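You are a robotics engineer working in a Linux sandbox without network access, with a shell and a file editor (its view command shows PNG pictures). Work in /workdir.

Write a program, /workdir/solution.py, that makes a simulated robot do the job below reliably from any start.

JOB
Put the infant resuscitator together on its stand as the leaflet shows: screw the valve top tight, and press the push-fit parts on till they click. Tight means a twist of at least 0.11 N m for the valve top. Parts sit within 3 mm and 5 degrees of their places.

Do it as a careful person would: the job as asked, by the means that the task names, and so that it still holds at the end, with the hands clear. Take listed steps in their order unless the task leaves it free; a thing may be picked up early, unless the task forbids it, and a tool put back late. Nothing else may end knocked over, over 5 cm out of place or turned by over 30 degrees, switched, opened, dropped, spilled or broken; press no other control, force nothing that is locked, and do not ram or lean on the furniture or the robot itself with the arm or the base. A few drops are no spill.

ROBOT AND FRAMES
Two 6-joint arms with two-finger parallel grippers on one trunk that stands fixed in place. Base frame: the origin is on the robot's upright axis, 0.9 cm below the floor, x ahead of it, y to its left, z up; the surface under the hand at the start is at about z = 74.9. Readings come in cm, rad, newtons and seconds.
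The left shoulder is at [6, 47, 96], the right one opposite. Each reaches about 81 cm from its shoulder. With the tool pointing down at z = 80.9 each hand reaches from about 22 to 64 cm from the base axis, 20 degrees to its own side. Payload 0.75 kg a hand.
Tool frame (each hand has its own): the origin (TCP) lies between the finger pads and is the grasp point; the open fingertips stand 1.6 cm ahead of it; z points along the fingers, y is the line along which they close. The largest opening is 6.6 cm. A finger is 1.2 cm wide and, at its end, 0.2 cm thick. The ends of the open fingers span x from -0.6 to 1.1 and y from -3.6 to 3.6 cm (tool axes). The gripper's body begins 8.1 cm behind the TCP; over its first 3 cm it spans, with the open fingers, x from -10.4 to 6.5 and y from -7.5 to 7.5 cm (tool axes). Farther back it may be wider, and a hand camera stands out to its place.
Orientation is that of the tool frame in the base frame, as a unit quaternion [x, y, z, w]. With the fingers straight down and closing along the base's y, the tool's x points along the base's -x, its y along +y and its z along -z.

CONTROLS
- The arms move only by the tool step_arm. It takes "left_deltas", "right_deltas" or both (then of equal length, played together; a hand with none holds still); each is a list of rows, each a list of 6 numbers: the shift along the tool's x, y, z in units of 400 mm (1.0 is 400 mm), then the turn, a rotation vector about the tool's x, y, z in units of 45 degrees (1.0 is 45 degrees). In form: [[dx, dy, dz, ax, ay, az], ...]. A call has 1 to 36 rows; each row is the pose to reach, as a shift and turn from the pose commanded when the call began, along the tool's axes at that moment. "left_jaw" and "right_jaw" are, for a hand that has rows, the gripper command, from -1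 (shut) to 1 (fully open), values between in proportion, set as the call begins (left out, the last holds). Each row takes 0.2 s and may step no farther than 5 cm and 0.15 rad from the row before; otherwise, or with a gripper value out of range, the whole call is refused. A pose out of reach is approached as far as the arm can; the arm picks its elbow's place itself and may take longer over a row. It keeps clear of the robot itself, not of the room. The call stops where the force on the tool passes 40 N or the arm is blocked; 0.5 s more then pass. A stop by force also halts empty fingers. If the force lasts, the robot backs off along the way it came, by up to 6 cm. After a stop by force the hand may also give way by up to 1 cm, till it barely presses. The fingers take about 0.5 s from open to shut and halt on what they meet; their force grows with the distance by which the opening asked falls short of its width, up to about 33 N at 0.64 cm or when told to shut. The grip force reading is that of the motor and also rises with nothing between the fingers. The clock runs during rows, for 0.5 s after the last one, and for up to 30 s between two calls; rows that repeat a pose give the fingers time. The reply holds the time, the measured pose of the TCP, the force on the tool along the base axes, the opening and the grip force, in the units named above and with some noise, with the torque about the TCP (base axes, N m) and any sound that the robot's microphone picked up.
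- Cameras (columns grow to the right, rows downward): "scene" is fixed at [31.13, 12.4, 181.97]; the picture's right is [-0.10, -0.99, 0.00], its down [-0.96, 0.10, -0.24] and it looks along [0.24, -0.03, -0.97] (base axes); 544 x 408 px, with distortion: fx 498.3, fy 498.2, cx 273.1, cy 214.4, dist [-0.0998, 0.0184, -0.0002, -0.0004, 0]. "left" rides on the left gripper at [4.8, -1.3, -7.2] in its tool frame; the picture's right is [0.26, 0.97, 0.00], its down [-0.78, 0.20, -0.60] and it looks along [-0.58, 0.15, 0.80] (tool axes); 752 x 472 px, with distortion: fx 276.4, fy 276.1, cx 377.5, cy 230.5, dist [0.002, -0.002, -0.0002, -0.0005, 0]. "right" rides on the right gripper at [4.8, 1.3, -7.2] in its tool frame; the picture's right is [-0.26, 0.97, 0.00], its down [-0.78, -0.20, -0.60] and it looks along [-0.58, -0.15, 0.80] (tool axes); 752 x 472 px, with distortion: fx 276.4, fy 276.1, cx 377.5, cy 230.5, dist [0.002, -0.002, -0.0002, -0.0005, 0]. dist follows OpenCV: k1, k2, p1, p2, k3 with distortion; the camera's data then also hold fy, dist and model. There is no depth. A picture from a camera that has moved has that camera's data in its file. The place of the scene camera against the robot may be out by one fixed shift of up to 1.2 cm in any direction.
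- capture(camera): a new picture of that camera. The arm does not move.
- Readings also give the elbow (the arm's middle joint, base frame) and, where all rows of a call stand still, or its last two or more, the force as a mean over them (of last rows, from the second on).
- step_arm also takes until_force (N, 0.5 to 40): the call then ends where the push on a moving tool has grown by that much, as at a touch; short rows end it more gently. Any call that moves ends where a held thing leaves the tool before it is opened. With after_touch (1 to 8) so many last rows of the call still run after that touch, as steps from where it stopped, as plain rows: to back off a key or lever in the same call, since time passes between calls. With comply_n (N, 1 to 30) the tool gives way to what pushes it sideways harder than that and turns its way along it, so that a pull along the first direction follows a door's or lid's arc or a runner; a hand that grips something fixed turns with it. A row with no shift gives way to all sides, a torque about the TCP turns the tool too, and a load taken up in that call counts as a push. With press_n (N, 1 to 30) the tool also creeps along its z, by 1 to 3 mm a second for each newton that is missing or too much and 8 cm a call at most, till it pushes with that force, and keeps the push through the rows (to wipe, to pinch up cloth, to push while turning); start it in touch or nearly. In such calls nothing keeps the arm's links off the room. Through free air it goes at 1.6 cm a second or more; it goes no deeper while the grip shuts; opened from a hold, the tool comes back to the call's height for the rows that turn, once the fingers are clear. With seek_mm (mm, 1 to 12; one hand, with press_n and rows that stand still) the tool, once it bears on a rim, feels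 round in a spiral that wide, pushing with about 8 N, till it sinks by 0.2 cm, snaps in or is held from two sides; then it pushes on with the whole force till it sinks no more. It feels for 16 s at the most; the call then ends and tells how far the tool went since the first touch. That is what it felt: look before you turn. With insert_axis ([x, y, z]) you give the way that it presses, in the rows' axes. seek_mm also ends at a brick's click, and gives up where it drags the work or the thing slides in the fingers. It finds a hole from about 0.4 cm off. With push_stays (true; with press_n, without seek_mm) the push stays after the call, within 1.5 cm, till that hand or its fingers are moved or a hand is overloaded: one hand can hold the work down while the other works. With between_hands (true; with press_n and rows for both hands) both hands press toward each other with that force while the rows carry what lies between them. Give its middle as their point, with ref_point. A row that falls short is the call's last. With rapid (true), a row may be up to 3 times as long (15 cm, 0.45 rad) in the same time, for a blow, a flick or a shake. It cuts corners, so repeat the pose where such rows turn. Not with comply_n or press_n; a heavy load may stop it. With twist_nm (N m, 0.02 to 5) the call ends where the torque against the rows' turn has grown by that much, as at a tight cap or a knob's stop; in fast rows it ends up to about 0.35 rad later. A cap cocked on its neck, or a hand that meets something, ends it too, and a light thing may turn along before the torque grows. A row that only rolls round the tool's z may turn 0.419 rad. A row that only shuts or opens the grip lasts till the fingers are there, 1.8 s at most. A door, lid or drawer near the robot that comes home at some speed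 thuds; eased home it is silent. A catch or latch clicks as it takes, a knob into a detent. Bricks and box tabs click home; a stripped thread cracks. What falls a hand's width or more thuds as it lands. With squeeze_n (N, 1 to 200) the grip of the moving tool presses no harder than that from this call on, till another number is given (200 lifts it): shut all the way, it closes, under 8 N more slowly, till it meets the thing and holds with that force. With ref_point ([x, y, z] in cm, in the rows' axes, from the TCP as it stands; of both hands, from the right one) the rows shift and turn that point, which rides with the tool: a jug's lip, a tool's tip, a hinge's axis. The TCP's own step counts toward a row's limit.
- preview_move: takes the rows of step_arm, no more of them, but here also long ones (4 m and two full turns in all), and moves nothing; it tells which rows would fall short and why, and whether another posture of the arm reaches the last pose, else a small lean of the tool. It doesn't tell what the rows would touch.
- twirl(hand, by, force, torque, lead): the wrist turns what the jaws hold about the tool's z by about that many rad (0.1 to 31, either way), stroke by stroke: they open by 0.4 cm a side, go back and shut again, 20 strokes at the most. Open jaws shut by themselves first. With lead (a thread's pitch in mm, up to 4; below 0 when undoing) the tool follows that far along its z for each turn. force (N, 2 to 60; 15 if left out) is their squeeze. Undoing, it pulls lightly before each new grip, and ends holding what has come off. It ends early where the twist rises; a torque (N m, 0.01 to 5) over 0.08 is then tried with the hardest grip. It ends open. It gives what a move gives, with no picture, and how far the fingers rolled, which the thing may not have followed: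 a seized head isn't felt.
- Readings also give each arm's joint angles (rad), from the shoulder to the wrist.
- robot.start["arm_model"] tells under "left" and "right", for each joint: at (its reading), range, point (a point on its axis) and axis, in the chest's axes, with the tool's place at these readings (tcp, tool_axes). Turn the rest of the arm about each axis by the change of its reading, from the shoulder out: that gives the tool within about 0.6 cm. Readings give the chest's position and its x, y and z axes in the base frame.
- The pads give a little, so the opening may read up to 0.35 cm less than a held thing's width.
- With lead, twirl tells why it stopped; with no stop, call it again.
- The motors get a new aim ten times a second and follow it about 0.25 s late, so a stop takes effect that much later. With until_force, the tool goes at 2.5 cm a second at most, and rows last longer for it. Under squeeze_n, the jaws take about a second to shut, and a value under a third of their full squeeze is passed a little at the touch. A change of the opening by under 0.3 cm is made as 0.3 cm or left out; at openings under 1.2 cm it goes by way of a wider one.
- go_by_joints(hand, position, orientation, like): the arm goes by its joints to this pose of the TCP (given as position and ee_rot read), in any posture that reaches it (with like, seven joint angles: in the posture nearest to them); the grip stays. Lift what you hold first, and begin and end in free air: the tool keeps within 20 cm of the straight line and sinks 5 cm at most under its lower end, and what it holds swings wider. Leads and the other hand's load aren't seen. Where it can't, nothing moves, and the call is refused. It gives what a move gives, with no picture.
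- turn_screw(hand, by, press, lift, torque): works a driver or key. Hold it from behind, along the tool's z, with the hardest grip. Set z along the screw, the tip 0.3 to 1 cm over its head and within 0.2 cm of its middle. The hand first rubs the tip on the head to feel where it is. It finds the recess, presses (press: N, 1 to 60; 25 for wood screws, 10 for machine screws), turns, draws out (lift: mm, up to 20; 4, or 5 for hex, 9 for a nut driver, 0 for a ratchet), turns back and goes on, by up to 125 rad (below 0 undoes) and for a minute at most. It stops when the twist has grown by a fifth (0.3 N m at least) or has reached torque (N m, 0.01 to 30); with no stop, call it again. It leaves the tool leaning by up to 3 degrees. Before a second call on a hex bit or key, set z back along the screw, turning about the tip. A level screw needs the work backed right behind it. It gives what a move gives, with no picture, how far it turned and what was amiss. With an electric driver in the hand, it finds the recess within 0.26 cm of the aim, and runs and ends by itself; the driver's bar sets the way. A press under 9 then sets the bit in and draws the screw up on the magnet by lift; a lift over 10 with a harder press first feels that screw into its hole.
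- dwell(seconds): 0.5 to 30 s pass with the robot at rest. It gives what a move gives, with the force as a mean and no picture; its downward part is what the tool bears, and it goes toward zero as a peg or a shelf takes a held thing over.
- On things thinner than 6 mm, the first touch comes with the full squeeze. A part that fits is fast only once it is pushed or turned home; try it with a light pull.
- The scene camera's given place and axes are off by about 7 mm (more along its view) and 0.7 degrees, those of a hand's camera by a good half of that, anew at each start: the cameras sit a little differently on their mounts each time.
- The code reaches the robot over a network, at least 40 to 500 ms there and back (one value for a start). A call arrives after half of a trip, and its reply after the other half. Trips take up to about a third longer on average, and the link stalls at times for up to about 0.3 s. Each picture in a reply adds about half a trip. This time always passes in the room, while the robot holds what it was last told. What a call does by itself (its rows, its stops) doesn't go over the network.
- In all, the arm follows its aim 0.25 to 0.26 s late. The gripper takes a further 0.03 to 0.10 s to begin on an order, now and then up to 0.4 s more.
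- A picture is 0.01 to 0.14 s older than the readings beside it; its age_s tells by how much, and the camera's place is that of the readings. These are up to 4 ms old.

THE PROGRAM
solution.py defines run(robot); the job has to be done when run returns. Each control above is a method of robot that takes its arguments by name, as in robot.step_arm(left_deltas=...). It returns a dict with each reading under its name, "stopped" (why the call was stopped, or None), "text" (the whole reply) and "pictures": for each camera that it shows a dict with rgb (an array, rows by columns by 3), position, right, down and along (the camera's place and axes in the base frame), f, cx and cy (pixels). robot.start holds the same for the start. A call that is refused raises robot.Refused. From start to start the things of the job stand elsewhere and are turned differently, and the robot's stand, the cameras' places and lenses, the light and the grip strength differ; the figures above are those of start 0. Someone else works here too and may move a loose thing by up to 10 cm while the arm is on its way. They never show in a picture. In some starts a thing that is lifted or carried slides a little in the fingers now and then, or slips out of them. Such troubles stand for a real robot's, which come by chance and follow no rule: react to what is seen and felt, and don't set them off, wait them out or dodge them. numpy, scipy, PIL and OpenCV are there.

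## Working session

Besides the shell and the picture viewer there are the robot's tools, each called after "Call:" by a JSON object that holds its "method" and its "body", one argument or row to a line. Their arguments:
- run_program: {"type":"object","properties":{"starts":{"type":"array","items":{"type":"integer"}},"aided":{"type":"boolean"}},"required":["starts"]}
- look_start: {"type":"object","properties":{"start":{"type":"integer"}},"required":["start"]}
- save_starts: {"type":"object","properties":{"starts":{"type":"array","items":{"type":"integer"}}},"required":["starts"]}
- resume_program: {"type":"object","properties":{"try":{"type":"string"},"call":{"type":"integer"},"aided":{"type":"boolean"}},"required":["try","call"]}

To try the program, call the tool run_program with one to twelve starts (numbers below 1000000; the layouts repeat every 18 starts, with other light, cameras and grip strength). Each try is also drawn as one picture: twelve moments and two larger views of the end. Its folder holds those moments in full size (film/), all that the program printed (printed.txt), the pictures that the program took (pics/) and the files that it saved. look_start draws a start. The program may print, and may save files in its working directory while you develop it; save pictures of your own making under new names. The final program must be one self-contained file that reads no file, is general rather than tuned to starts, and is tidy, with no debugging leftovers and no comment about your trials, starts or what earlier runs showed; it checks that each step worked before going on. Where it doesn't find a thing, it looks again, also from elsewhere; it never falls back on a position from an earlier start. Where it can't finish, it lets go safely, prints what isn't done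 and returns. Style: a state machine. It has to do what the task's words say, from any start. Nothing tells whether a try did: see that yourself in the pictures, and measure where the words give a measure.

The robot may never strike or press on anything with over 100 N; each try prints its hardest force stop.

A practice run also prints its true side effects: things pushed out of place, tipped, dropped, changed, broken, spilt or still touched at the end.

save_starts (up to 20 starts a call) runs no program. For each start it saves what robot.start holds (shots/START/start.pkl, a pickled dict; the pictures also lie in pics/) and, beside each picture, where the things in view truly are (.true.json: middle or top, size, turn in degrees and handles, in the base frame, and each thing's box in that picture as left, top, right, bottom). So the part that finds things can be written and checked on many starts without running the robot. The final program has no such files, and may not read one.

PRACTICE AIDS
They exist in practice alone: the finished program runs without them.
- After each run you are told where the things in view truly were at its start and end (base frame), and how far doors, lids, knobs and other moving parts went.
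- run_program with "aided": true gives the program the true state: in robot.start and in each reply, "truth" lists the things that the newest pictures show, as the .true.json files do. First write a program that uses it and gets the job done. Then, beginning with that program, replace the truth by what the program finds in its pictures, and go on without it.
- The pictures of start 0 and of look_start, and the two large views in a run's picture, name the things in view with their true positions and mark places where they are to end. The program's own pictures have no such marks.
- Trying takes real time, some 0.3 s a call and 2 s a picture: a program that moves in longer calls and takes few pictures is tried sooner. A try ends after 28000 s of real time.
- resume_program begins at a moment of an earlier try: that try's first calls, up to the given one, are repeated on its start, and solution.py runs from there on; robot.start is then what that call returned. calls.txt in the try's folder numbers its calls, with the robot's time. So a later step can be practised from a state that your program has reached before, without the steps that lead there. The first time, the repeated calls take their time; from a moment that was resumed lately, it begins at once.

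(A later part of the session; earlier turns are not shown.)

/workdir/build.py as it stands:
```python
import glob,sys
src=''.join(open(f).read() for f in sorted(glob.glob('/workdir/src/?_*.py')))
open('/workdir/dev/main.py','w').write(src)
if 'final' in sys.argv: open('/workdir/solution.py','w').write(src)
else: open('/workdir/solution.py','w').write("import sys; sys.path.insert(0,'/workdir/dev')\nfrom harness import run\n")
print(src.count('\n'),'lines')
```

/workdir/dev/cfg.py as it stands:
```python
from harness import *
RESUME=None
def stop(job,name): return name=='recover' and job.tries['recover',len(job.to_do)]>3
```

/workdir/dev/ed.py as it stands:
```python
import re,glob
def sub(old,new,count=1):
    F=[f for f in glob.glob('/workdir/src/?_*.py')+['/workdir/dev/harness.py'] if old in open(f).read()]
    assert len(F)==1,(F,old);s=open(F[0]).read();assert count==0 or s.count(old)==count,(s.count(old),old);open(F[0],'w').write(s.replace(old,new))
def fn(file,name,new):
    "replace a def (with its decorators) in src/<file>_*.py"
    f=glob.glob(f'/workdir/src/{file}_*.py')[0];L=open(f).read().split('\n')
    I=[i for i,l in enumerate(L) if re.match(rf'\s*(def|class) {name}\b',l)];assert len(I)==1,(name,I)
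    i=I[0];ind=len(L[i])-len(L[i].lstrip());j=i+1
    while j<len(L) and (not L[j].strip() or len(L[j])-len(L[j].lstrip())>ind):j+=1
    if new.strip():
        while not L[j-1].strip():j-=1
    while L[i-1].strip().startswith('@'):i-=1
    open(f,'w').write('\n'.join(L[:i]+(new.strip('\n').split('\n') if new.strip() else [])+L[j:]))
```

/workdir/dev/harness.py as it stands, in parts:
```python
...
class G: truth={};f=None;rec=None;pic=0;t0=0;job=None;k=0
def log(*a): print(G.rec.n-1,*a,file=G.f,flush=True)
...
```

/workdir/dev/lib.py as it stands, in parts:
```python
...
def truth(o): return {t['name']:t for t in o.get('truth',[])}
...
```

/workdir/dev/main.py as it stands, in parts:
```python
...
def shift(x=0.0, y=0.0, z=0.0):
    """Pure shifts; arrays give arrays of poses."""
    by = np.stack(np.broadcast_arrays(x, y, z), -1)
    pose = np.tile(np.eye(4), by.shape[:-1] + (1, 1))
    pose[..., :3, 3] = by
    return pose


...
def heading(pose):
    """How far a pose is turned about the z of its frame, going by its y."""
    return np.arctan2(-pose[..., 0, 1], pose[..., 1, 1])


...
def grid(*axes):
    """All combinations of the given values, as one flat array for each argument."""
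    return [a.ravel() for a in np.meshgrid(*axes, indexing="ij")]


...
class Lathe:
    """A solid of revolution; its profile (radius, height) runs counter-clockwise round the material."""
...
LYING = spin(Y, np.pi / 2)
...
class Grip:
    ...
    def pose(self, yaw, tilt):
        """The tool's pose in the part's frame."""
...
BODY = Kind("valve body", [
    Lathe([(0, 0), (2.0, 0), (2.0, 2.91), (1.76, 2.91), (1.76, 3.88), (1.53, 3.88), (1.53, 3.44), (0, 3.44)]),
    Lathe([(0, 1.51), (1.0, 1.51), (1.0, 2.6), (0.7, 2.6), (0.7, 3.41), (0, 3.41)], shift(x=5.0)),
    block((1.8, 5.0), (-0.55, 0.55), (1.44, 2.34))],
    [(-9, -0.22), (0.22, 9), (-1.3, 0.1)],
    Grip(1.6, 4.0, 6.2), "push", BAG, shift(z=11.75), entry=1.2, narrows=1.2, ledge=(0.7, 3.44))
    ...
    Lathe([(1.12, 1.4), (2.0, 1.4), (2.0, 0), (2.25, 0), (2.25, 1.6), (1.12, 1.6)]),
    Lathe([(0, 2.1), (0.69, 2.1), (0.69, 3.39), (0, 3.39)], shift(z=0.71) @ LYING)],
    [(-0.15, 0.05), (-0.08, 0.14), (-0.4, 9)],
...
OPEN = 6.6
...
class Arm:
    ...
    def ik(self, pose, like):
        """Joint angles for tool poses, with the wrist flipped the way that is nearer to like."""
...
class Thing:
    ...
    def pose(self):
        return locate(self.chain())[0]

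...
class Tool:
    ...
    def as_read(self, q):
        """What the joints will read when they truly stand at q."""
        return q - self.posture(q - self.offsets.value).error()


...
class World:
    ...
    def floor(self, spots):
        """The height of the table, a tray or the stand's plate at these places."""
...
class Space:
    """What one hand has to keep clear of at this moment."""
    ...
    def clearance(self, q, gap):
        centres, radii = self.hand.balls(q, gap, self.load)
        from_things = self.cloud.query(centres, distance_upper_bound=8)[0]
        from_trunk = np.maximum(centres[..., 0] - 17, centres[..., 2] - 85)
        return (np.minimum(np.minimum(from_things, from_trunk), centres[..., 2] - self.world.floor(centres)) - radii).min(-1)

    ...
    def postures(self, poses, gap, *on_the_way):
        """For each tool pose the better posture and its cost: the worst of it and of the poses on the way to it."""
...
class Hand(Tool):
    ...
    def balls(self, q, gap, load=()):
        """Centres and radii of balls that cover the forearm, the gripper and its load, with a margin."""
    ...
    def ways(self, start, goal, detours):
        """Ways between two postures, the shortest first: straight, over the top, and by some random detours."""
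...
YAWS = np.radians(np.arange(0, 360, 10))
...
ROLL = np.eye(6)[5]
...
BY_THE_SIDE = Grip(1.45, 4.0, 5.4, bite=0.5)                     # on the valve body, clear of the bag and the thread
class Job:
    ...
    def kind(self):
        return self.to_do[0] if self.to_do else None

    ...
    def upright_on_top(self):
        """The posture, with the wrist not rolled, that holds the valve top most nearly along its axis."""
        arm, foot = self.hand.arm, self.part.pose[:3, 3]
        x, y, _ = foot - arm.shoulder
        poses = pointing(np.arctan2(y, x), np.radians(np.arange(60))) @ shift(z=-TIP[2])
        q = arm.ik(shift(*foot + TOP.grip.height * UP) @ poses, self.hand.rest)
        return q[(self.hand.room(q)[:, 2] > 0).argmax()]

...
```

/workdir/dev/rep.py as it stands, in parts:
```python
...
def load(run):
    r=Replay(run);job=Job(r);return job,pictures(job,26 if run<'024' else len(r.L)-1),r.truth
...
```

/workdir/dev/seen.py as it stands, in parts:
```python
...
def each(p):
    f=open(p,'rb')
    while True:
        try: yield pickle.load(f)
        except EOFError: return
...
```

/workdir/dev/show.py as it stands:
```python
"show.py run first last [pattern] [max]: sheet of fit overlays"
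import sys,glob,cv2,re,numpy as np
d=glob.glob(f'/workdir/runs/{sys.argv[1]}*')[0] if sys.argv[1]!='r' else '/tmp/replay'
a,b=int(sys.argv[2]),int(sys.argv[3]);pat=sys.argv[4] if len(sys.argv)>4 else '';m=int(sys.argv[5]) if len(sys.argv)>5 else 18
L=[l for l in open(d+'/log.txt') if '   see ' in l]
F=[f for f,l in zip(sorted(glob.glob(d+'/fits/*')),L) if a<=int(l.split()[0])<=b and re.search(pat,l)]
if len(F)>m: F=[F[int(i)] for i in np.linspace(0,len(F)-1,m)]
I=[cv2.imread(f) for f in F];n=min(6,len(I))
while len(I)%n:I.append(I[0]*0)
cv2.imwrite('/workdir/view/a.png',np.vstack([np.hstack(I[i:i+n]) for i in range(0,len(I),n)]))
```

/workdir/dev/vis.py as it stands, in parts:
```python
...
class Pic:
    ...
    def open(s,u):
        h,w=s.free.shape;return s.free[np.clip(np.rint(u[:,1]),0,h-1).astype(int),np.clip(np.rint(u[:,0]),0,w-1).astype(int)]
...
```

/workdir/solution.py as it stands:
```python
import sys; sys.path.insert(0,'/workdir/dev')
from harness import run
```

```bash
cd /workdir/dev; python - <<'E'
from ed import *
sub("Lathe([(0, 2.1), (0.69, 2.1), (0.69, 3.39), (0, 3.39)], shift(z=0.71) @ LYING)","Lathe([(0, 2.1), (0.65, 2.1), (0.65, 3.33), (0, 3.33)], shift(z=0.8) @ LYING)")
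E
python ../build.py; cat grips.py; python grips.py 029 | cut -c1-1000; cd ..; ./lg 029_start50 '.' 190 | awk '/STATE pick exhaust/{p=1} p{print; n++} n>24{exit}'
```

```text
2271 lines
import sys;sys.path.insert(0,'/workdir/dev')
from harness import *
import re
out=collections.defaultdict(list)
for d in sorted(glob.glob(f'/workdir/runs/{sys.argv[1]}*')):
    L=open(d+'/log.txt').read().split('\n')
    for i,l in enumerate(L):
        if 'STATE pick' not in l:continue
        name=l.split('pick ')[1].split(' t ')[0];j=next((k for k in range(i+1,len(L)) if 'STATE' in L[k]),None)
        if j is None:continue
        B='\n'.join(L[i:j]);g=re.findall(r'gap (\S+)',B);h=re.findall(r'dbg hold \S+ \S+ (\S+) (\S+)',B);nx=L[j].split()
        s='%s t%s %s'%(d.split('start')[1],h[-1][0][:-2] if h else '-','>'.join(g))
        if nx[2]=='carry':
            f=glob.glob(d+'/ck/%04d_carry.pkl'%int(nx[0]));job,_,_=pickle.load(open(f[0],'rb'));k=job.kind;P=job.part.pose_on(job.hand)
            c=put(P,UP*(k.centre[2] if k.centre[2]<1 else job.grip.height));s+=' x%.1f z%.1f'%(c[0],c[2])
        else:s+=' '+nx[2]
        out[name].append(s)
for k,v in out.items():
    if len(sys.argv)<3 or any(a in k for a in sys.argv[2:]):print(k,':',' | '.join(v))
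intake housing : 45 t20  recover | 45 t15 4.29>4.21 x0.2 z1.5 | 46 t5 4.32>4.24 x0.2 z1.6 | 47 t25 4.33>4.25 x0.3 z1.8 | 48 t10 4.32>4.25 x0.3 z1.5 | 49 t35 4.34>4.23 x0.3 z1.9 | 50 t5 4.34>4.24 x0.2 z1.6 | 51 t25 4.3>4.23 x0.3 z1.6 | 52 t20 4.27>4.22 x0.5 z1.7 | 53 t20  recover | 53 t20 4.3>4.22 x0.3 z1.7 | 55 t25 4.33>4.24 x0.4 z1.8 | 58 t20 4.31>4.22 x0.3 z1.8 | 60 t25 4.34>4.24 x0.3 z1.7
intake disc : 45 t20 0.57>0.43 x0.4 z1.6 | 46 t10 0.6>0.47 x0.2 z1.3 | 47 t25 0.59>0.47 x0.2 z1.6 | 48 t-15 0.58>0.46 x0.2 z1.4 | 49 t30 0.0>0.0 recover | 49 t30 0.56>0.45 x0.3 z1.6 | 50 t15 0.57>0.44 x0.2 z1.5 | 51 t20 0.59>0.45 x0.4 z1.5 | 52 t25 0.56>0.44 x0.3 z1.7 | 53 t15 0.54>0.45 x0.4 z1.7 | 55 t25 1.4>1.11 x0.1 z1.3 | 55 t25 0.55>0.46 x0.1 z1.5 | 58 t15 0.55>0.44 x0.3 z1.3 | 60 t30 0.56>0.46 x0.3 z1.5
bag : 45 t90 5.81>5.16 x0.2 z0.6 | 46 t85 6.01>5.3 x0.1 z0.6 | 47 t-35 5.81>4.99 x0.5 z0.6 | 48 t75 5.86>5.18 x0.3 z0.6 | 49 t45 5.8>4.98 x0.3 z0.5 | 50 t80 5.85>5.07 x0.3 z0.6 | 51 t75 5.77>5.0 x0.3 z0.4 | 52 t85 5.97>5.34 x0.2 z0.8 | 53 t-35 5.79>5.17 x0.4 z0.7 | 55 t95 5.8>5.17 x0.2 z0.7 | 58 t75 5.79>4.99 x0.4 z0.4 | 60 t90 5.96>5.16 x0.3 z1.1
valve body : 45 t20 3.86>3.81 x0.3 z1.5 | 46 t-15 3.9>3.82 x0.0 z1.6 | 47 t15 3.82>3.78 x0.3 z1.6 | 47 t-40 3.86>3.82 x0.2 z1.9 | 48 t-15 3.84>3.77 x0.0 z1.6 | 49 t-45 3.84>3.78 x-0.1 z1.8 | 50 t-20 3.85>3.8 x0.3 z1.6 | 51 t25 3.81>3.78 recover | 51 t25 3.81>3.78 x0.2 z1.7 | 52 t50 3.88>3.77 x0.7 z1.9 | 53 t35 3.86>3.81 x0.6 z1.9 | 55 t0 3.85>3.79 x0.2 z1.4 | 55 t30 3.85>3.78 x0.2 z1.7 | 58 t30 3.85>3.76 x0.2 z1.6 | 60 t30 3.88>3.78 x-0.2 z1.3 | 60 t35 3.84>3.78 x0.2 z1.7
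lip valve : 45 t20 1.32>1.13 x0.4 z1.7 | 46 t25 1.33>1.17 x0.3 z1.8 | 47 t20 1.33>1.13 x0.1 z1.5 | 48 t25 1.32>1.15 x0.2 z1.8 | 49 t20 1.32>1.15 x0.2 z1.8 | 50 t20 1.33>1.12 x-0.0 z1.5 | 51 t15 1.33>1.15 x0.2 z1.7 | 52 t15 1.33>1.12 x0.2 z1.6 | 53 t15 1.31>1.12 x0.3 z1.7 | 55 t-10 1.33>1.14 x0.2 z1.4 | 58 t25 1.39>1.14 x0.5 z1.9 | 60 t15 1.32>1.12 x0.2 z1.7
valve top : 45 t15 4.4>4.35 x0.2 z1.7 | 46 t-30 4.47>4.42 x0.1 z1.8 | 47 t15 4.49>4.41 x0.2 z1.6 | 48 t30 4.46>4.42 x0.4 z1.9 | 49 t15 4.45>4.37 x0.2 z1.7 | 50 t25 4.42>4.34 x0.3 z1.8 | 51 t15 4.48>4.41 x0.3 z1.6 | 52 t15 4.37>4.3 x0.3 z1.7 | 53 t-20 4.42>4.34 x0.1 z1.8 | 55 t-10 4.37>4.3 x0.1 z1.7 | 58 t15 4.42>4.36 x0.3 z1.7 | 60 t15 4.34>4.28 x0.3 z1.6
membrane ring : 45 t-25 0.38>0.38 x-0.0 z1.8 | 46 t30 0.39>0.34 x0.5 z1.7 | 47 t15 0.59>0.55 x0.1 z1.0 | 48 t25 0.38>0.38 x0.5 z1.6 | 49 t20 0.39>0.34 x0.4 z1.6 | 50 t25 0.34>0.29 x0.5 z1.8 | 51 t20 0.35>0.32 x0.4 z1.7 | 52 t20 0.42>0.37 x0.4 z1.6 | 53 t20 0.35>0.3 x0.4 z1.7 | 55 t-20 0.34>0.32 x0.1 z1.8 | 58 t25 0.46>0.42 x0.4 z1.6 | 60 t-25 0.4>0.38 x0.0 z1.7
exhaust diverter : 45 t15 4.37>4.32 x0.1 z1.0 | 46 t25 4.47>4.42 x0.2 z1.5 | 48 t30 4.39>4.34 x0.2 z1.6 | 48 t25 4.39>4.34 x0.1 z1.2 | 49 t25 4.37>4.31 x0.2 z1.5 | 50 t30 4.52>3.8 x-1.0 z1.7 | 51 t20 4.38>4.3 x0.2 z1.3 | 52 t20 4.47>4.4 x0.3 z1.5 | 53 t20 4.35>4.29 x0.1 z1.0 | 55 t0 4.46>4.39 x0.3 z1.1 | 58 t5  recover | 58 t-10 4.44>4.38 x0.3 z0.9 | 60 t20 4.32>4.28 x0.2 z1.3
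face mask : 45 t20 3.73>2.7 x0.3 z1.7 | 46 t30 3.8>2.78 x0.4 z1.7 | 48 t30 3.31>2.59 x0.2 z1.7 | 49 t20 3.5>2.58 x0.5 z1.7 | 51 t20 3.43>2.59 x0.3 z1.9 | 52 t20 3.69>2.69 x0.2 z1.7 | 53 t25 3.66>2.69 x0.2 z2.0 | 55 t10 3.54>2.66 x0.4 z1.6 | 58 t20 3.59>2.66 x0.1 z1.5 | 60 t25 3.4>2.6 x0.3 z1.7
pressure limiter : 45 t85 2.05>1.97 x0.4 z1.4 | 46 t-70 2.05>2.0 x0.2 z1.2 | 48 t85 2.04>1.97 x0.3 z0.9 | 49 t-40 2.04>1.96 x0.3 z1.2 | 51 t90 2.03>1.99 x0.3 z1.2 | 52 t95 2.04>1.97 x0.3 z1.2 | 53 t85 2.03>1.97 x0.2 z1.0 | 55 t75 2.06>1.99 x0.2 z1.2 | 58 t-5 2.75>2.68 x0.5 z1.2 | 58 t85 2.07>1.98 x0.2 z1.2 | 60 t90 2.04>1.98 x0.2 z1.1
585 STATE pick exhaust diverter t 1179 cpu 94
585    dbg hold right 1.44 30.0 0.0 [ 0.78  0.79  1.43 -0.66  0.72  1.41]
587    see right exhaust diverter q 0.70 sh 1.00 d 14 moved [-0.04 -0.02  0.  ] err [0.06 0.28 0.06] tilt 0.0/0
588    line right miss [-0.2  -0.1  -0.13] q [ 0.79  0.74  1.43 -0.64  0.76  1.39] dq [ 2.5 -0.9  6.9 -4.7  1.6  7.3] lean 30
589    see right exhaust diverter q 0.67 sh 1.00 d 11 moved [-0.01 -0.02 -0.  ] err [0.05 0.26 0.06] tilt 0.0/0
591    line right miss [0.2  0.16 0.28] q [ 0.78  0.78  1.42 -0.66  0.73  1.41] dq [ -1.1  -1.9  -6.6   3.   -0.2 -11.2] lean 30
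592    line right miss [-0.04 -0.03 -0.06] q [ 0.78  0.78  1.43 -0.66  0.72  1.41] dq [-1.4 -1.5  4.5  2.2 -5.9 -4.1] lean 30
593    jaw right (0, 6) gap 4.52 force 5.1
594    jaw right (0, 200.0) gap 3.8 force 32.9
595    line right miss [-0.17  0.1  -0.19] q [ 0.8   0.69  1.42 -0.6   0.81  1.34] dq [ 3.4  3.7 -1.1  2.2  2.7  4.1] lean 30
596    see right exhaust diverter q 0.32 sh 0.79 d 10 moved [0. 0. 0.] err [-0.94  0.49 -0.13] tilt 0.2/7
597    see right exhaust diverter q 0.57 sh 0.78 d 11 moved [ 0.71 -0.1   0.58] err [-0.23  0.39  0.44] tilt 3.5/7
597 STATE carry exhaust diverter t 1206 cpu 96
599 STATE align exhaust diverter t 1221 cpu 96
600    see right exhaust diverter q 0.69 sh 0.77 d 11 moved [ 0.    0.01 -0.13] err [-0.43  0.01  0.35] tilt 5.5/5
601    see left valve body q 0.81 sh 0.27 d 23 moved [ 0.05 -0.1   0.  ] err [-0.12  0.13  0.26] tilt 0.4/0
601    see left valve top q 0.66 sh 0.83 d 20 moved [ 0.03  0.08 -0.  ] err [-0.08  0.2   0.28] tilt 0.5/0
601    see left membrane ring q 0.82 sh 0.81 d 20 moved [-0.01 -0.   -0.01] err [-0.    0.21  0.24] tilt 0.2/0
602    see left valve body q 0.80 sh 0.27 d 23 moved [ 0.   -0.02 -0.  ] err [-0.1   0.16  0.26] tilt 0.2/0
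602    see left valve top q 0.67 sh 0.82 d 20 moved [0.   0.02 0.  ] err [-0.08  0.2   0.28] tilt 0.4/0
602    see left membrane ring q 0.82 sh 0.81 d 20 moved [-0.   -0.01 -0.  ] err [0.   0.2  0.24] tilt 0.2/0
602    see left exhaust diverter q 0.73 sh 0.88 d 17 moved [ 0.2   0.15 -0.13] err [-0.2   0.06  0.24] tilt 5.0/5
603    see right bag q 0.66 sh 0.11 d 28 moved [ 0.01  0.02 -0.  ] err [-0.15  0.17  0.33] tilt 0.5/0
603    see right valve body q 0.60 sh 0.07 d 17 moved [ 0.01  0.   -0.01] err [-0.17  0.13  0.26] tilt 0.3/0
603    see right valve top q 0.56 sh 0.73 d 15 moved [ 0.01 -0.04 -0.02] err [-0.14  0.1   0.27] tilt 0.2/0
```

```bash
cd /workdir; ./lg 029_start49 '.' 210 | awk '/STATE approach intake disc/{p=1} p{print; n++} n>62{exit}'; cd dev; python show.py 029_start49 100 150 'disc' 12
```

```text
156 STATE approach intake disc t 432 cpu 57
160    see left intake disc q 0.72 sh 1.00 d 18 moved [0.1  0.09 0.  ] err [0.18 0.45 0.04] tilt 0.0/0
160    see left bag q 0.78 sh 0.28 d 12 moved [0. 0. 0.] err [0.1  0.24 0.01] tilt 90.1/90
160 STATE pick intake disc t 450 cpu 58
160    dbg hold left 2.89 30.0 0.0 [-0.34  0.98  1.11 -0.12  0.53  0.21]
162    see left intake disc q 0.73 sh 1.00 d 15 moved [0.02 0.01 0.  ] err [0.2  0.46 0.05] tilt 0.0/0
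163    line left miss [-0.16  0.05 -0.04] q [-0.34  0.94  1.12 -0.11  0.57  0.2 ] dq [-0.5 -1.4  1.2  3.5  8.2 -4.8] lean 30
164    see left intake disc q 0.63 sh 1.00 d 12 moved [-0.03  0.02  0.  ] err [0.18 0.48 0.05] tilt 0.0/0
168    line left miss [0.46 0.02 0.64] q [-0.34  0.98  1.11 -0.13  0.53  0.22] dq [ 2.8 -6.  -5.  -2.6 -6.5  1.2] lean 30
169    line left miss [0.46 0.04 0.73] q [-0.34  0.98  1.11 -0.12  0.53  0.21] dq [ 2.2 -8.  -4.5  3.  -4.8 -9.3] lean 30
170    line left miss [0.45 0.01 0.73] q [-0.34  0.98  1.11 -0.13  0.53  0.21] dq [ 3.2 -7.9 -4.5 -5.2 -4.8 -6.2] lean 30
171    line left miss [0.49 0.03 0.73] q [-0.34  0.98  1.11 -0.12  0.52  0.21] dq [ 2.3 -7.7 -4.5  2.9 -6.8 -5.2] lean 30
176   !! ['stopped in row 1 (left hand): the force on the tool passed its limit at 40 N (the readings are from after the stop); the commanded pose is now the measured one']
177    jaw left (0, 6) gap 0.0 force 25.7
178    jaw left (0, 200.0) gap 0.0 force 25.7
179    line left miss [-0.27  0.04  0.53] q [-0.34  0.87  1.11 -0.12  0.67  0.19] dq [ -2.4 -19.   17.9   7.5   0.5   1.6] lean 29
179 PRINT pick: the intake disc did not come along
179 STATE recover intake disc t 488 cpu 58
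186    see right stand q 0.79 sh 0.56 d 24 moved [0.03 0.02 0.02] err [0.27 0.35 0.05] tilt 0.1/0
188 STATE approach intake disc t 521 cpu 59
188 STATE search intake disc t 521 cpu 59
211    found tray [53.   26.   73.66] tilt 0
211    see left tray q 0.56 sh 0.60 d 44 moved [0. 0. 0.] tilt 0.0
211    see left tray q 0.47 sh 0.93 d 46 moved [0. 0. 0.] tilt 0.0
211    see left tray q 0.52 sh 0.98 d 49 moved [0. 0. 0.] tilt 0.0
211    see left tray q 0.56 sh 0.81 d 51 moved [0. 0. 0.] tilt 0.0
211    see left tray q 0.50 sh 0.80 d 55 moved [0. 0. 0.] tilt 0.0
211    see right tray q 0.58 sh 0.21 d 70 moved [0. 0. 0.] tilt 0.0
211    see scene tray q 0.58 sh 1.00 d 109 moved [ 0.03  0.28 -0.  ] tilt 0.0
211    found tray [ 51.5  -33.5   73.67] tilt 0
211    see right tray q 0.58 sh 0.53 d 43 moved [0. 0. 0.] tilt 0.0
211    see right tray q 0.55 sh 1.00 d 46 moved [0. 0. 0.] tilt 0.0
211    see right tray q 0.66 sh 0.79 d 48 moved [-0.09 -0.   -0.  ] tilt 0.0
211    see right tray q 0.60 sh 0.96 d 50 moved [-0.01  0.06  0.  ] tilt 0.0
211    see right tray q 0.61 sh 1.00 d 54 moved [0.02 0.02 0.  ] tilt 0.0
211    see left tray q 0.53 sh 0.37 d 72 moved [0. 0. 0.] tilt 0.0
211    see left tray q 0.01 sh 0.05 d 76 moved [0. 0. 0.] tilt 0.0
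211    see scene tray q 0.66 sh 1.00 d 123 moved [-0.07  0.01  0.  ] tilt 0.0
211    found leaflet [ 80.89 -30.16  82.1 ] tilt 0 true [78.8, -30.4, 86.5] 0
211    dbg guess intake disc 0.73 [66.59 23.54 73.85] 0.0
211    found intake disc [66.59 23.54 73.85] tilt 0 true [66.6, 23.3, 73.8] 0
211    dbg guess bag 0.85 [58.35 34.15 77.16] 90.15
211    found bag [58.35 34.15 77.16] tilt 90 true [58.3, 34.0, 77.1] 90
211    dbg guess valve body 0.72 [47.37 18.02 76.01] 0.0
211    found valve body [47.37 18.02 76.01] tilt 0 true [48.8, 16.5, 76.0] 0
211    dbg guess lip valve 0.82 [ 57.  -19.8  74.5] 0.0
211    found lip valve [ 57.  -19.8  74.5] tilt 0 true [56.8, -20.3, 74.5] 0
211    dbg guess valve top 0.73 [ 45.78 -32.87  76.54] 0.0
211    found valve top [ 45.78 -32.87  76.54] tilt 0 true [45.5, -33.2, 76.5] 0
211    dbg guess membrane ring 0.8 [ 54.02 -38.43  74.6 ] 0.0
211    found membrane ring [ 54.02 -38.43  74.6 ] tilt 0 true [53.7, -39.0, 74.6] 0
211    dbg guess exhaust diverter 0.86 [ 59.31 -28.04  74.87] 0.0
211    found exhaust diverter [ 59.31 -28.04  74.87] tilt 0 true [58.9, -29.1, 74.9] 0
211    dbg guess face mask 0.7 [ 55.61 -47.49  75.27] 0.0
211    found face mask [ 55.61 -47.49  75.27] tilt 0 true [55.2, -48.0, 75.2] 0
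211    dbg guess pressure limiter 0.86 [ 51.64 -24.86  75.1 ] 89.76
211    found pressure limiter [ 51.64 -24.86  75.1 ] tilt 90 true [51.3, -25.3, 75.1] 90
211    see left intake disc q 0.65 sh 1.00 d 50 moved [ 0.12 -0.03  0.  ] err [0.11 0.21 0.07] tilt 0.0/0
211    see left intake disc q 0.74 sh 1.00 d 53 moved [-0.05  0.03  0.  ] err [0.06 0.24 0.07] tilt 0.0/0
211    see left intake disc q 0.70 sh 0.49 d 56 moved [0. 0. 0.] err [0.06 0.24 0.07] tilt 0.0/0
211    see left intake disc q 0.81 sh 1.00 d 64 moved [-0.01  0.01  0.  ] err [0.06 0.25 0.08] tilt 0.0/0
211    see right intake disc q 0.00 sh 0.21 d 72 moved [0. 0. 0.] err [0.06 0.25 0.08] tilt 0.0/0
211    see scene intake disc q 0.66 sh 1.00 d 112 moved [-0.02  0.05  0.  ] err [0.03 0.3  0.08] tilt 0.0/0Traceback (most recent call last):
  File "/workdir/dev/show.py", line 9, in <module>
    while len(I)%n:I.append(I[0]*0)
          ~~~~~~^~
ZeroDivisionError: integer modulo by zero
```

```bash
cd /workdir; ./lg 029_start49 'tray' 170 | head -12; cd dev; python - <<'E'
from harness import *
job,name,G.truth=pickle.load(open(glob.glob('/workdir/runs/029_start49/ck/0160_pick*')[0],'rb'))
for t in job.world.furniture: print(t.kind.name,t.pose[:3,3],np.degrees(heading(t.pose)))
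print([(k,v['centre'],v['yaw'],v['size']) for k,v in G.truth.items() if 'tray' in k or 'disc' in k])
from seen import each,Cam
I=[]
for n,name,kw,o in each('/workdir/runs/029_start49/log.pkl'):
    if n in(160,162,164):
        p=o['pictures']['left'];I.append(lib.rgb(p)[::-1,::-1,::-1])
cv2.imwrite('/workdir/view/a.png',np.hstack([I[0],I[2]]))
E
sed -n '/def find_furniture/,/def find_stand/p' ../src/g_search.py | head -5; grep -n 'def ' ../src/g_search.py
```

```text
30    found tray [ 49.5 -35.   74.4] tilt 0
30    see right tray q 0.73 sh 0.51 d 45 moved [0. 0. 0.] tilt 0.0
30    see right tray q 0.61 sh 1.00 d 47 moved [ 0.13  0.1  -0.75] tilt 0.0
30    see right tray q 0.63 sh 0.82 d 49 moved [0.51 0.32 0.07] tilt 0.0
30    see right tray q 0.63 sh 0.97 d 51 moved [0.35 0.04 0.05] tilt 0.0
30    see right tray q 0.63 sh 1.00 d 54 moved [0.24 0.16 0.  ] tilt 0.0
30    see left tray q 0.62 sh 0.39 d 73 moved [0. 0. 0.] tilt 0.0
30    see left tray q 0.00 sh 0.11 d 76 moved [0. 0. 0.] tilt 0.0
30    see left tray q 0.00 sh 0.08 d 83 moved [0. 0. 0.] tilt 0.0
30    see scene tray q 0.75 sh 1.00 d 125 moved [ 0.06  0.29 -0.21] tilt 0.0
30    found tray [51.   23.   73.55] tilt 0
30    see left tray q 0.54 sh 0.50 d 45 moved [0. 0. 0.] tilt 0.0
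tray [ 51.33 -33.47  73.25] 84.8425596505716
tray [53.07 26.   73.24] 103.32085371707359
leaflet [ 78.98 -30.2   73.25] -10.741604798506101
[('intake disc', [66.4, 23.6, 73.8], -14.0, [2.8, 2.8, 1.2]), ('valve parts tray', [51.0, -33.7, 73.9], -95.0, [24.0, 22.0, 1.4]), ('bag parts tray', [53.2, 25.8, 73.9], -77.0, [24.0, 22.0, 1.4])]
12:def square(reach, step):
17:def peak(layer):
24:    def __init__(self, world, pictures):
27:    def overhead(self, layer_of):
39:    def support(self, lines, poses, slack):
56:    def place_lines(self, lines, xs, ys):
64:    def find_edge(self):
67:    def find_leaflet(self):
73:    def find_trays(self):
86:    def free(self, kind, spot):
92:    def spots(self, kinds):
94:        def marks(picture, pixels, scale):
108:    def views(self, point):
119:    def scan(self, kind, rests, spot, views, reach):
135:    def judge(self, kind, pose, views):
144:    def confirm(self, thing):
148:    def guesses(self, kind, spots, thorough):
166:    def find(self, kinds, needed, thorough=False):
184:    def find_stand(self):
195:    def find_all(self, parts):
207:    def find_again(self, parts):
```

View /workdir/view/a.png

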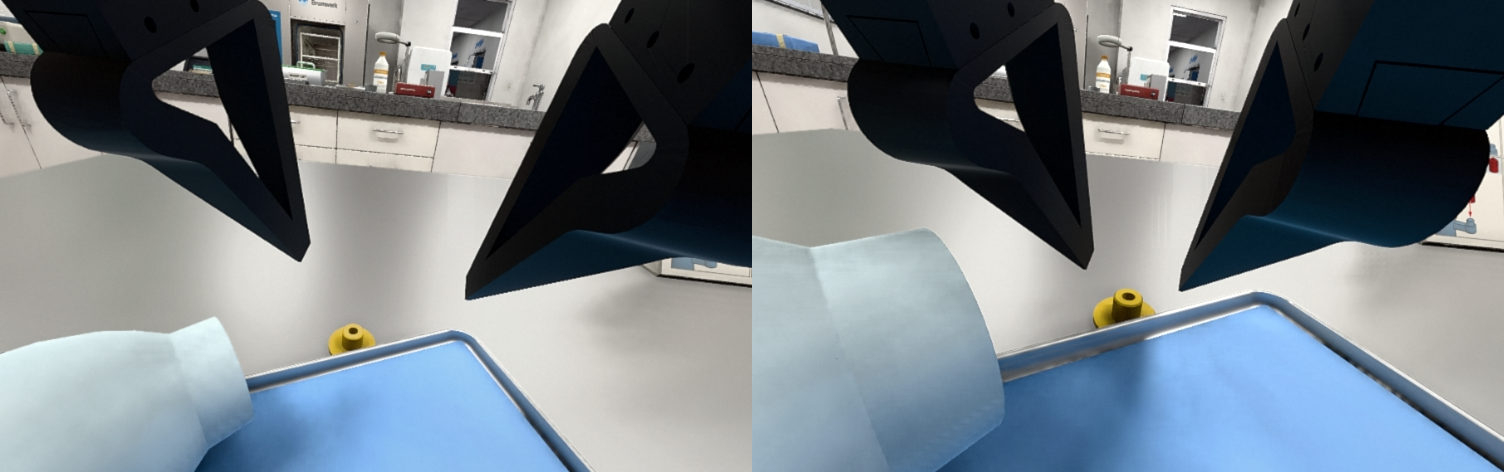

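```bash
cd /workdir; grep -n -A14 'def skin' src/a_geometry.py; grep -n 'soft\b' src/*.py; ./lg 029_start48 'STATE|PRINT|jaw|line|way' 190 | awk '/STATE steady/{p=1} p{print; n++} n>44{exit}'
```

```text
178:    def skin(self, step):
179-        """Points all over the surface."""
180-        rings = []
181-        for r, z in np.vstack([self.a] + [strew(a, b, step) for a, b in zip(self.a, self.b)]):
182-            t = np.linspace(0, 2 * np.pi, int(2 * np.pi * r / step) + 1, endpoint=False)
183-            rings.append(np.stack([r * np.cos(t), r * np.sin(t), z + 0 * t], 1))
184-        return put(self.place, np.vstack(rings))
185-
186-
187-class Hull:
188-    """The convex solid round the given corners; it hides whatever comes within margin of it."""
189-
190-    def __init__(self, corners, margin=0.0):
191-        self.corners = np.array(corners, float)
192-        hull = ConvexHull(self.corners)
--
217:    def skin(self, step):
218-        points = [self.corners]
219-        for a, b, c in self.corners[self.faces]:
220-            u, v = grid(*(np.linspace(0, 1, int(norm(end - a) / step) + 2) for end in (b, c)))
221-            points.append((a + np.outer(u, b - a) + np.outer(v, c - a))[u + v < 1.001])
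222-        return np.vstack(points)
223-
224-
225-def block(x, y, z, margin=0.0):
226-    return Hull(list(itertools.product(x, y, z)), margin)
227-
228-
229-def visible(points, eye, solids):
230-    """Which of the points the eye sees past the solids, all in one frame."""
231-    clear = np.ones(len(points), bool)
src/b_parts.py:23:    soft: bool = False          # whether the fingers squash it to an oval
src/b_parts.py:101:    Grip(0.4, 1.18, 3.6, soft=True), "lay", HOUSING, shift(z=4.5), entry=1.5, narrows=1.5, ledge=(1.05, 0.16))
src/b_parts.py:106:    Grip(6.5, 6.02, 6.6, soft=True, bite=1.0), "push", HOUSING, shift(z=3.52), entry=2.5, narrows=1.0,
src/b_parts.py:107:    ledge=(1.35, 12.82), faces=2, spares=tuple(Grip(height, 6.02, 6.6, soft=True, bite=0.6) for height in (4.3, 6.5, 8.7)))
src/b_parts.py:117:    Grip(0.75, 1.47, 3.8, soft=True), "lay", BODY, shift(z=3.46), entry=0.5, narrows=0.5)
src/b_parts.py:135:    Grip(2.6, 5.55, 6.6, soft=True), "push", TOP, shift(z=3.1), entry=1.9, narrows=1.8, ledge=(2.3, 4.0))
src/e_vision.py:243:    """A fit's equations, weakened by what soft edges and small faults of the shape leave in doubt."""
src/f_world.py:107:        if thing.parent in self.hands and shape.grip.soft:
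547 STATE steady valve top t 976 cpu 86
552    jaw right (6.4,) gap 6.41 force 0.1
552 STATE hold_body valve top t 984 cpu 86
553    line right miss [ 0.31 -0.19 -0.16] q [ 0.97  0.48  1.2   0.07  0.92 -0.12] dq [-5.4  5.4 -6.3 -2.9  7.6  1.5] lean 32
558    line left miss [-0.07 -0.08  0.16] q [-0.91  0.69  0.88  0.01  1.57 -0.01] dq [-4.3 -7.4  8.   5.9 -7.8 -7.6] lean 0
558 PRINT hold_body: no clear way for the right arm
558 STATE recover valve top t 1009 cpu 116
561    jaw left (6.6,) gap 6.58 force 0.1
562    line left miss [-0.08  0.1  -0.85] q [-0.91  0.73  0.69  0.01  1.74 -0.01] dq [ 0.  12.8  5.8 -0.4  2.3  1.7] lean 0
569 STATE check valve top t 1075 cpu 116
573 STATE hold_body valve top t 1082 cpu 117
574    line right miss [-0.23 -0.03  0.3 ] q [-0.   -0.41  1.84  0.    1.45 -0.  ] dq [ -2.6 -13.4   2.2   2.2   1.    0. ] lean 15
578    line left miss [-0.   -0.04 -0.14] q [-0.9   0.71  0.85  0.    1.59 -0.  ] dq [ -0.8  11.4 -15.7   0.9  12.9  -2.9] lean 0
578 PRINT hold_body: no clear way for the right arm
578 STATE recover valve top t 1097 cpu 147
581    jaw left (6.6,) gap 6.58 force 0.0
582    line left miss [ 0.04 -0.02 -0.05] q [-0.9   0.75  0.64  0.    1.77 -0.  ] dq [ 0.4  4.5 -6.7  0.   3.4  2.2] lean 1
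589 STATE check valve top t 1166 cpu 147
594 STATE hold_body valve top t 1176 cpu 148
595    line right miss [-0.16  0.07  0.13] q [ 0.01 -0.4   1.83 -0.01  1.45 -0.  ] dq [ 3.9 -8.9  3.9 -1.9 -1.  -1.6] lean 15
599    line left miss [0.   0.08 0.08] q [-0.9   0.69  0.88  0.    1.57 -0.  ] dq [-0.5 -7.2 10.2  3.9 -6.4 -2.1] lean 0
599 PRINT hold_body: no clear way for the right arm
599 STATE recover valve top t 1191 cpu 175
602    jaw left (6.6,) gap 6.58 force 0.0
603    line left miss [ 0.04 -0.04 -0.04] q [-0.9   0.72  0.68  0.    1.74 -0.  ] dq [ 0.2  1.1 -0.7 -0.2 -2.2 -0.4] lean 1
610 STATE check valve top t 1255 cpu 176
615 STATE hold_body valve top t 1265 cpu 176
616    line right miss [-0.14 -0.04 -0.01] q [-0.01 -0.39  1.83  0.01  1.45 -0.02] dq [-3.6 -5.6  5.2  3.  -1.1 -3.8] lean 14
620    line left miss [ 0.1  -0.04  0.05] q [-0.9   0.7   0.86  0.    1.58 -0.  ] dq [  0.9   5.2 -10.9   0.5   6.   -3. ] lean 0
620    dbg way 0.3 15
625    line right miss [-0.07  0.01 -0.06] q [ 1.26  0.7   1.79  0.86 -1.1   2.66] dq [ 3.6  1.7 -3.  10.2 -1.2 -3.2] lean 90
627    line right miss [-0.06  0.01  0.06] q [ 1.22  0.74  1.7   0.84 -1.05  2.65] dq [ 0.8 -2.3  2.  -0.6  1.   4.7] lean 90
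628    line right miss [ 0.13 -0.06 -0.08] q [ 1.22  0.74  1.7   0.85 -1.05  2.64] dq [-0.7  2.4 -3.9  7.7 -0.  -2.6] lean 90
633    jaw right (0, 6) gap 3.86 force 8.5
634    jaw right (0, 200.0) gap 3.79 force 31.8
634 STATE screw valve top t 1340 cpu 194
635    jaw left (6.4,) gap 6.58 force 0.0
639    line left miss [ 0.11 -0.09 -0.69] q [-0.9   0.71  0.86 -0.    1.57 -2.78] dq [ 1.6 17.5 -8.4 -2.7 -0.3  0. ] lean 0
640    line left miss [ 0.07 -0.   -0.54] q [-0.9   0.71  0.87  0.    1.57 -2.78] dq [-0.2 12.8 -5.2  3.   1.4 -2. ] lean 0
641    line left miss [-0.13 -0.02 -0.5 ] q [-0.9   0.7   0.88 -0.    1.57 -2.77] dq [-0.2  5.3  7.2 -4.6 -5.   2.9] lean 0
642    line left miss [-0.02  0.   -0.21] q [-0.9   0.7   0.88  0.    1.57 -2.77] dq [-0.6  1.6  4.2  0.9 -4.   2.9] lean 0
643    jaw left (0, 6) gap 4.34 force 5.5
644    jaw left (0, 20) gap 4.3 force 18.8
662 STATE screw valve top t 1387 cpu 195
663    jaw left (6.4,) gap 6.41 force 0.1
```

```bash
cd /workdir/dev; cat > hb2.py <<'E'
from harness import *
import time
main.dbg=print
job,name,G.truth=pickle.load(open(glob.glob('/workdir/runs/029_start48/ck/0634_screw*')[0],'rb'))
self=job;hand,helper,body=job.hand,job.hand.other,job.things[BODY]
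hand.arm.gap=6.4
helper.arm.q=helper.as_read(helper.rest);helper.arm.gap=6.6
upright=self.upright_on_top()
rolls = [(upright + roll * ROLL, OPEN) for roll in np.arange(-3, 3.1, 0.4)]
yaw, tilt, side = grid(YAWS, np.radians(np.arange(75, 121, 5)), (-1, 1))
holds = BY_THE_SIDE.pose(yaw, tilt * side)
poses = body.pose @ holds
job.world.whim=0
q, cost = Space(helper, also=rolls).postures(poses, BY_THE_SIDE.opening, *(poses @ shift(z=z) for z in (-2, -4, -6)))
sp=Space(helper)
print(body.pose[:3,3],np.degrees(heading(body.pose)))
for i in cost.argsort()[:12]:
    g=helper.arm.ik(poses[i]@shift(z=-6),q[i]);g2=helper.arm.ik(poses[i]@shift(z=-12),q[i])
    print(np.degrees([yaw[i],tilt[i]*side[i]]),cost[i],q[i],sp.clearance(g,5.4),sp.clearance(g,6.6),sp.clearance(g2,6.6))
i=cost.argmin();g=helper.arm.ik(poses[i]@shift(z=-6),q[i])
for way in helper.ways(helper.q,g,0)[:8]:
    P=np.vstack([np.linspace(a,b,12) for a,b in zip(way,way[1:])]);c,r=helper.balls(P,6.6)
    A=np.stack([sp.cloud.query(c)[0],np.maximum(c[...,0]-17,c[...,2]-85),c[...,2]-job.world.floor(c)])-r
    k=np.unravel_index(A.argmin(),A.shape);print(len(way),A.min(),k,len(P),c[k[1],k[2]])
E
python hb2.py
```

```text
[39.49  4.71 89.79] -160.32752838669046
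[ 10. -90.] 1.1756836226442418 [ 1.22  0.74  1.7   0.84 -1.05  2.64] 0.9380659111887695 0.999481738706427 -4.213653549139343
[ 20. -90.] 1.9012615943303108 [ 1.15  0.7   1.79  0.55 -0.99  2.82] 0.32548617387695433 0.8068051496614288 -1.694934834722046
[ 340. -115.] inf [0. 0. 0. 0. 0. 0.] -7.456383405796586 -7.456383405796586 -12.26151891217092
[340. 115.] inf [0. 0. 0. 0. 0. 0.] 0.5173540096348064 0.5173540096348064 2.6985736276569474
[ 340. -120.] inf [0. 0. 0. 0. 0. 0.] -7.098805830134454 -7.098805830134454 -11.937936870598499
[340. 120.] inf [0. 0. 0. 0. 0. 0.] 0.2037864562781082 0.2037864562781082 0.8198228173137263
[350. -75.] inf [0. 0. 0. 0. 0. 0.] -1.672135197661353 -1.672135197661353 -0.08393723951089349
[350.  75.] inf [0. 0. 0. 0. 0. 0.] -3.4538703045763395 -3.4538703045763395 -1.3832954216180395
[350. -80.] inf [0. 0. 0. 0. 0. 0.] -2.459173369072934 -2.459173369072934 -2.414241659471889
[350.  80.] inf [0. 0. 0. 0. 0. 0.] -3.2654457874018306 -3.2654457874018306 -1.7193768901787396
[340. -95.] inf [0. 0. 0. 0. 0. 0.] -1.03937154628787 -1.03937154628787 -6.695326160958524
[340.  95.] inf [0. 0. 0. 0. 0. 0.] -1.3691593166534166 -1.3691593166534166 0.3664421918024834
2 -0.7552111631547205 (np.int64(0), np.int64(10), np.int64(38)) 12 [33.94  3.5  92.46]
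4 -0.12028720906536569 (np.int64(0), np.int64(34), np.int64(17)) 36 [34.64  2.29 93.  ]
3 -0.21738324379756008 (np.int64(0), np.int64(10), np.int64(22)) 24 [35.06  1.96 95.89]
5 0.2425292043967765 (np.int64(0), np.int64(34), np.int64(27)) 48 [33.58 -0.03 98.45]
3 -0.1589868642184012 (np.int64(0), np.int64(10), np.int64(16)) 24 [ 34.07  -1.35 102.58]
5 0.10459458596712867 (np.int64(0), np.int64(35), np.int64(18)) 48 [ 31.29  -0.94 103.26]
3 -1.2981036911414061 (np.int64(0), np.int64(21), np.int64(12)) 24 [ 34.97  -3.29 101.9 ]
5 -0.12028720906536569 (np.int64(0), np.int64(46), np.int64(17)) 48 [34.64  2.29 93.  ]
```

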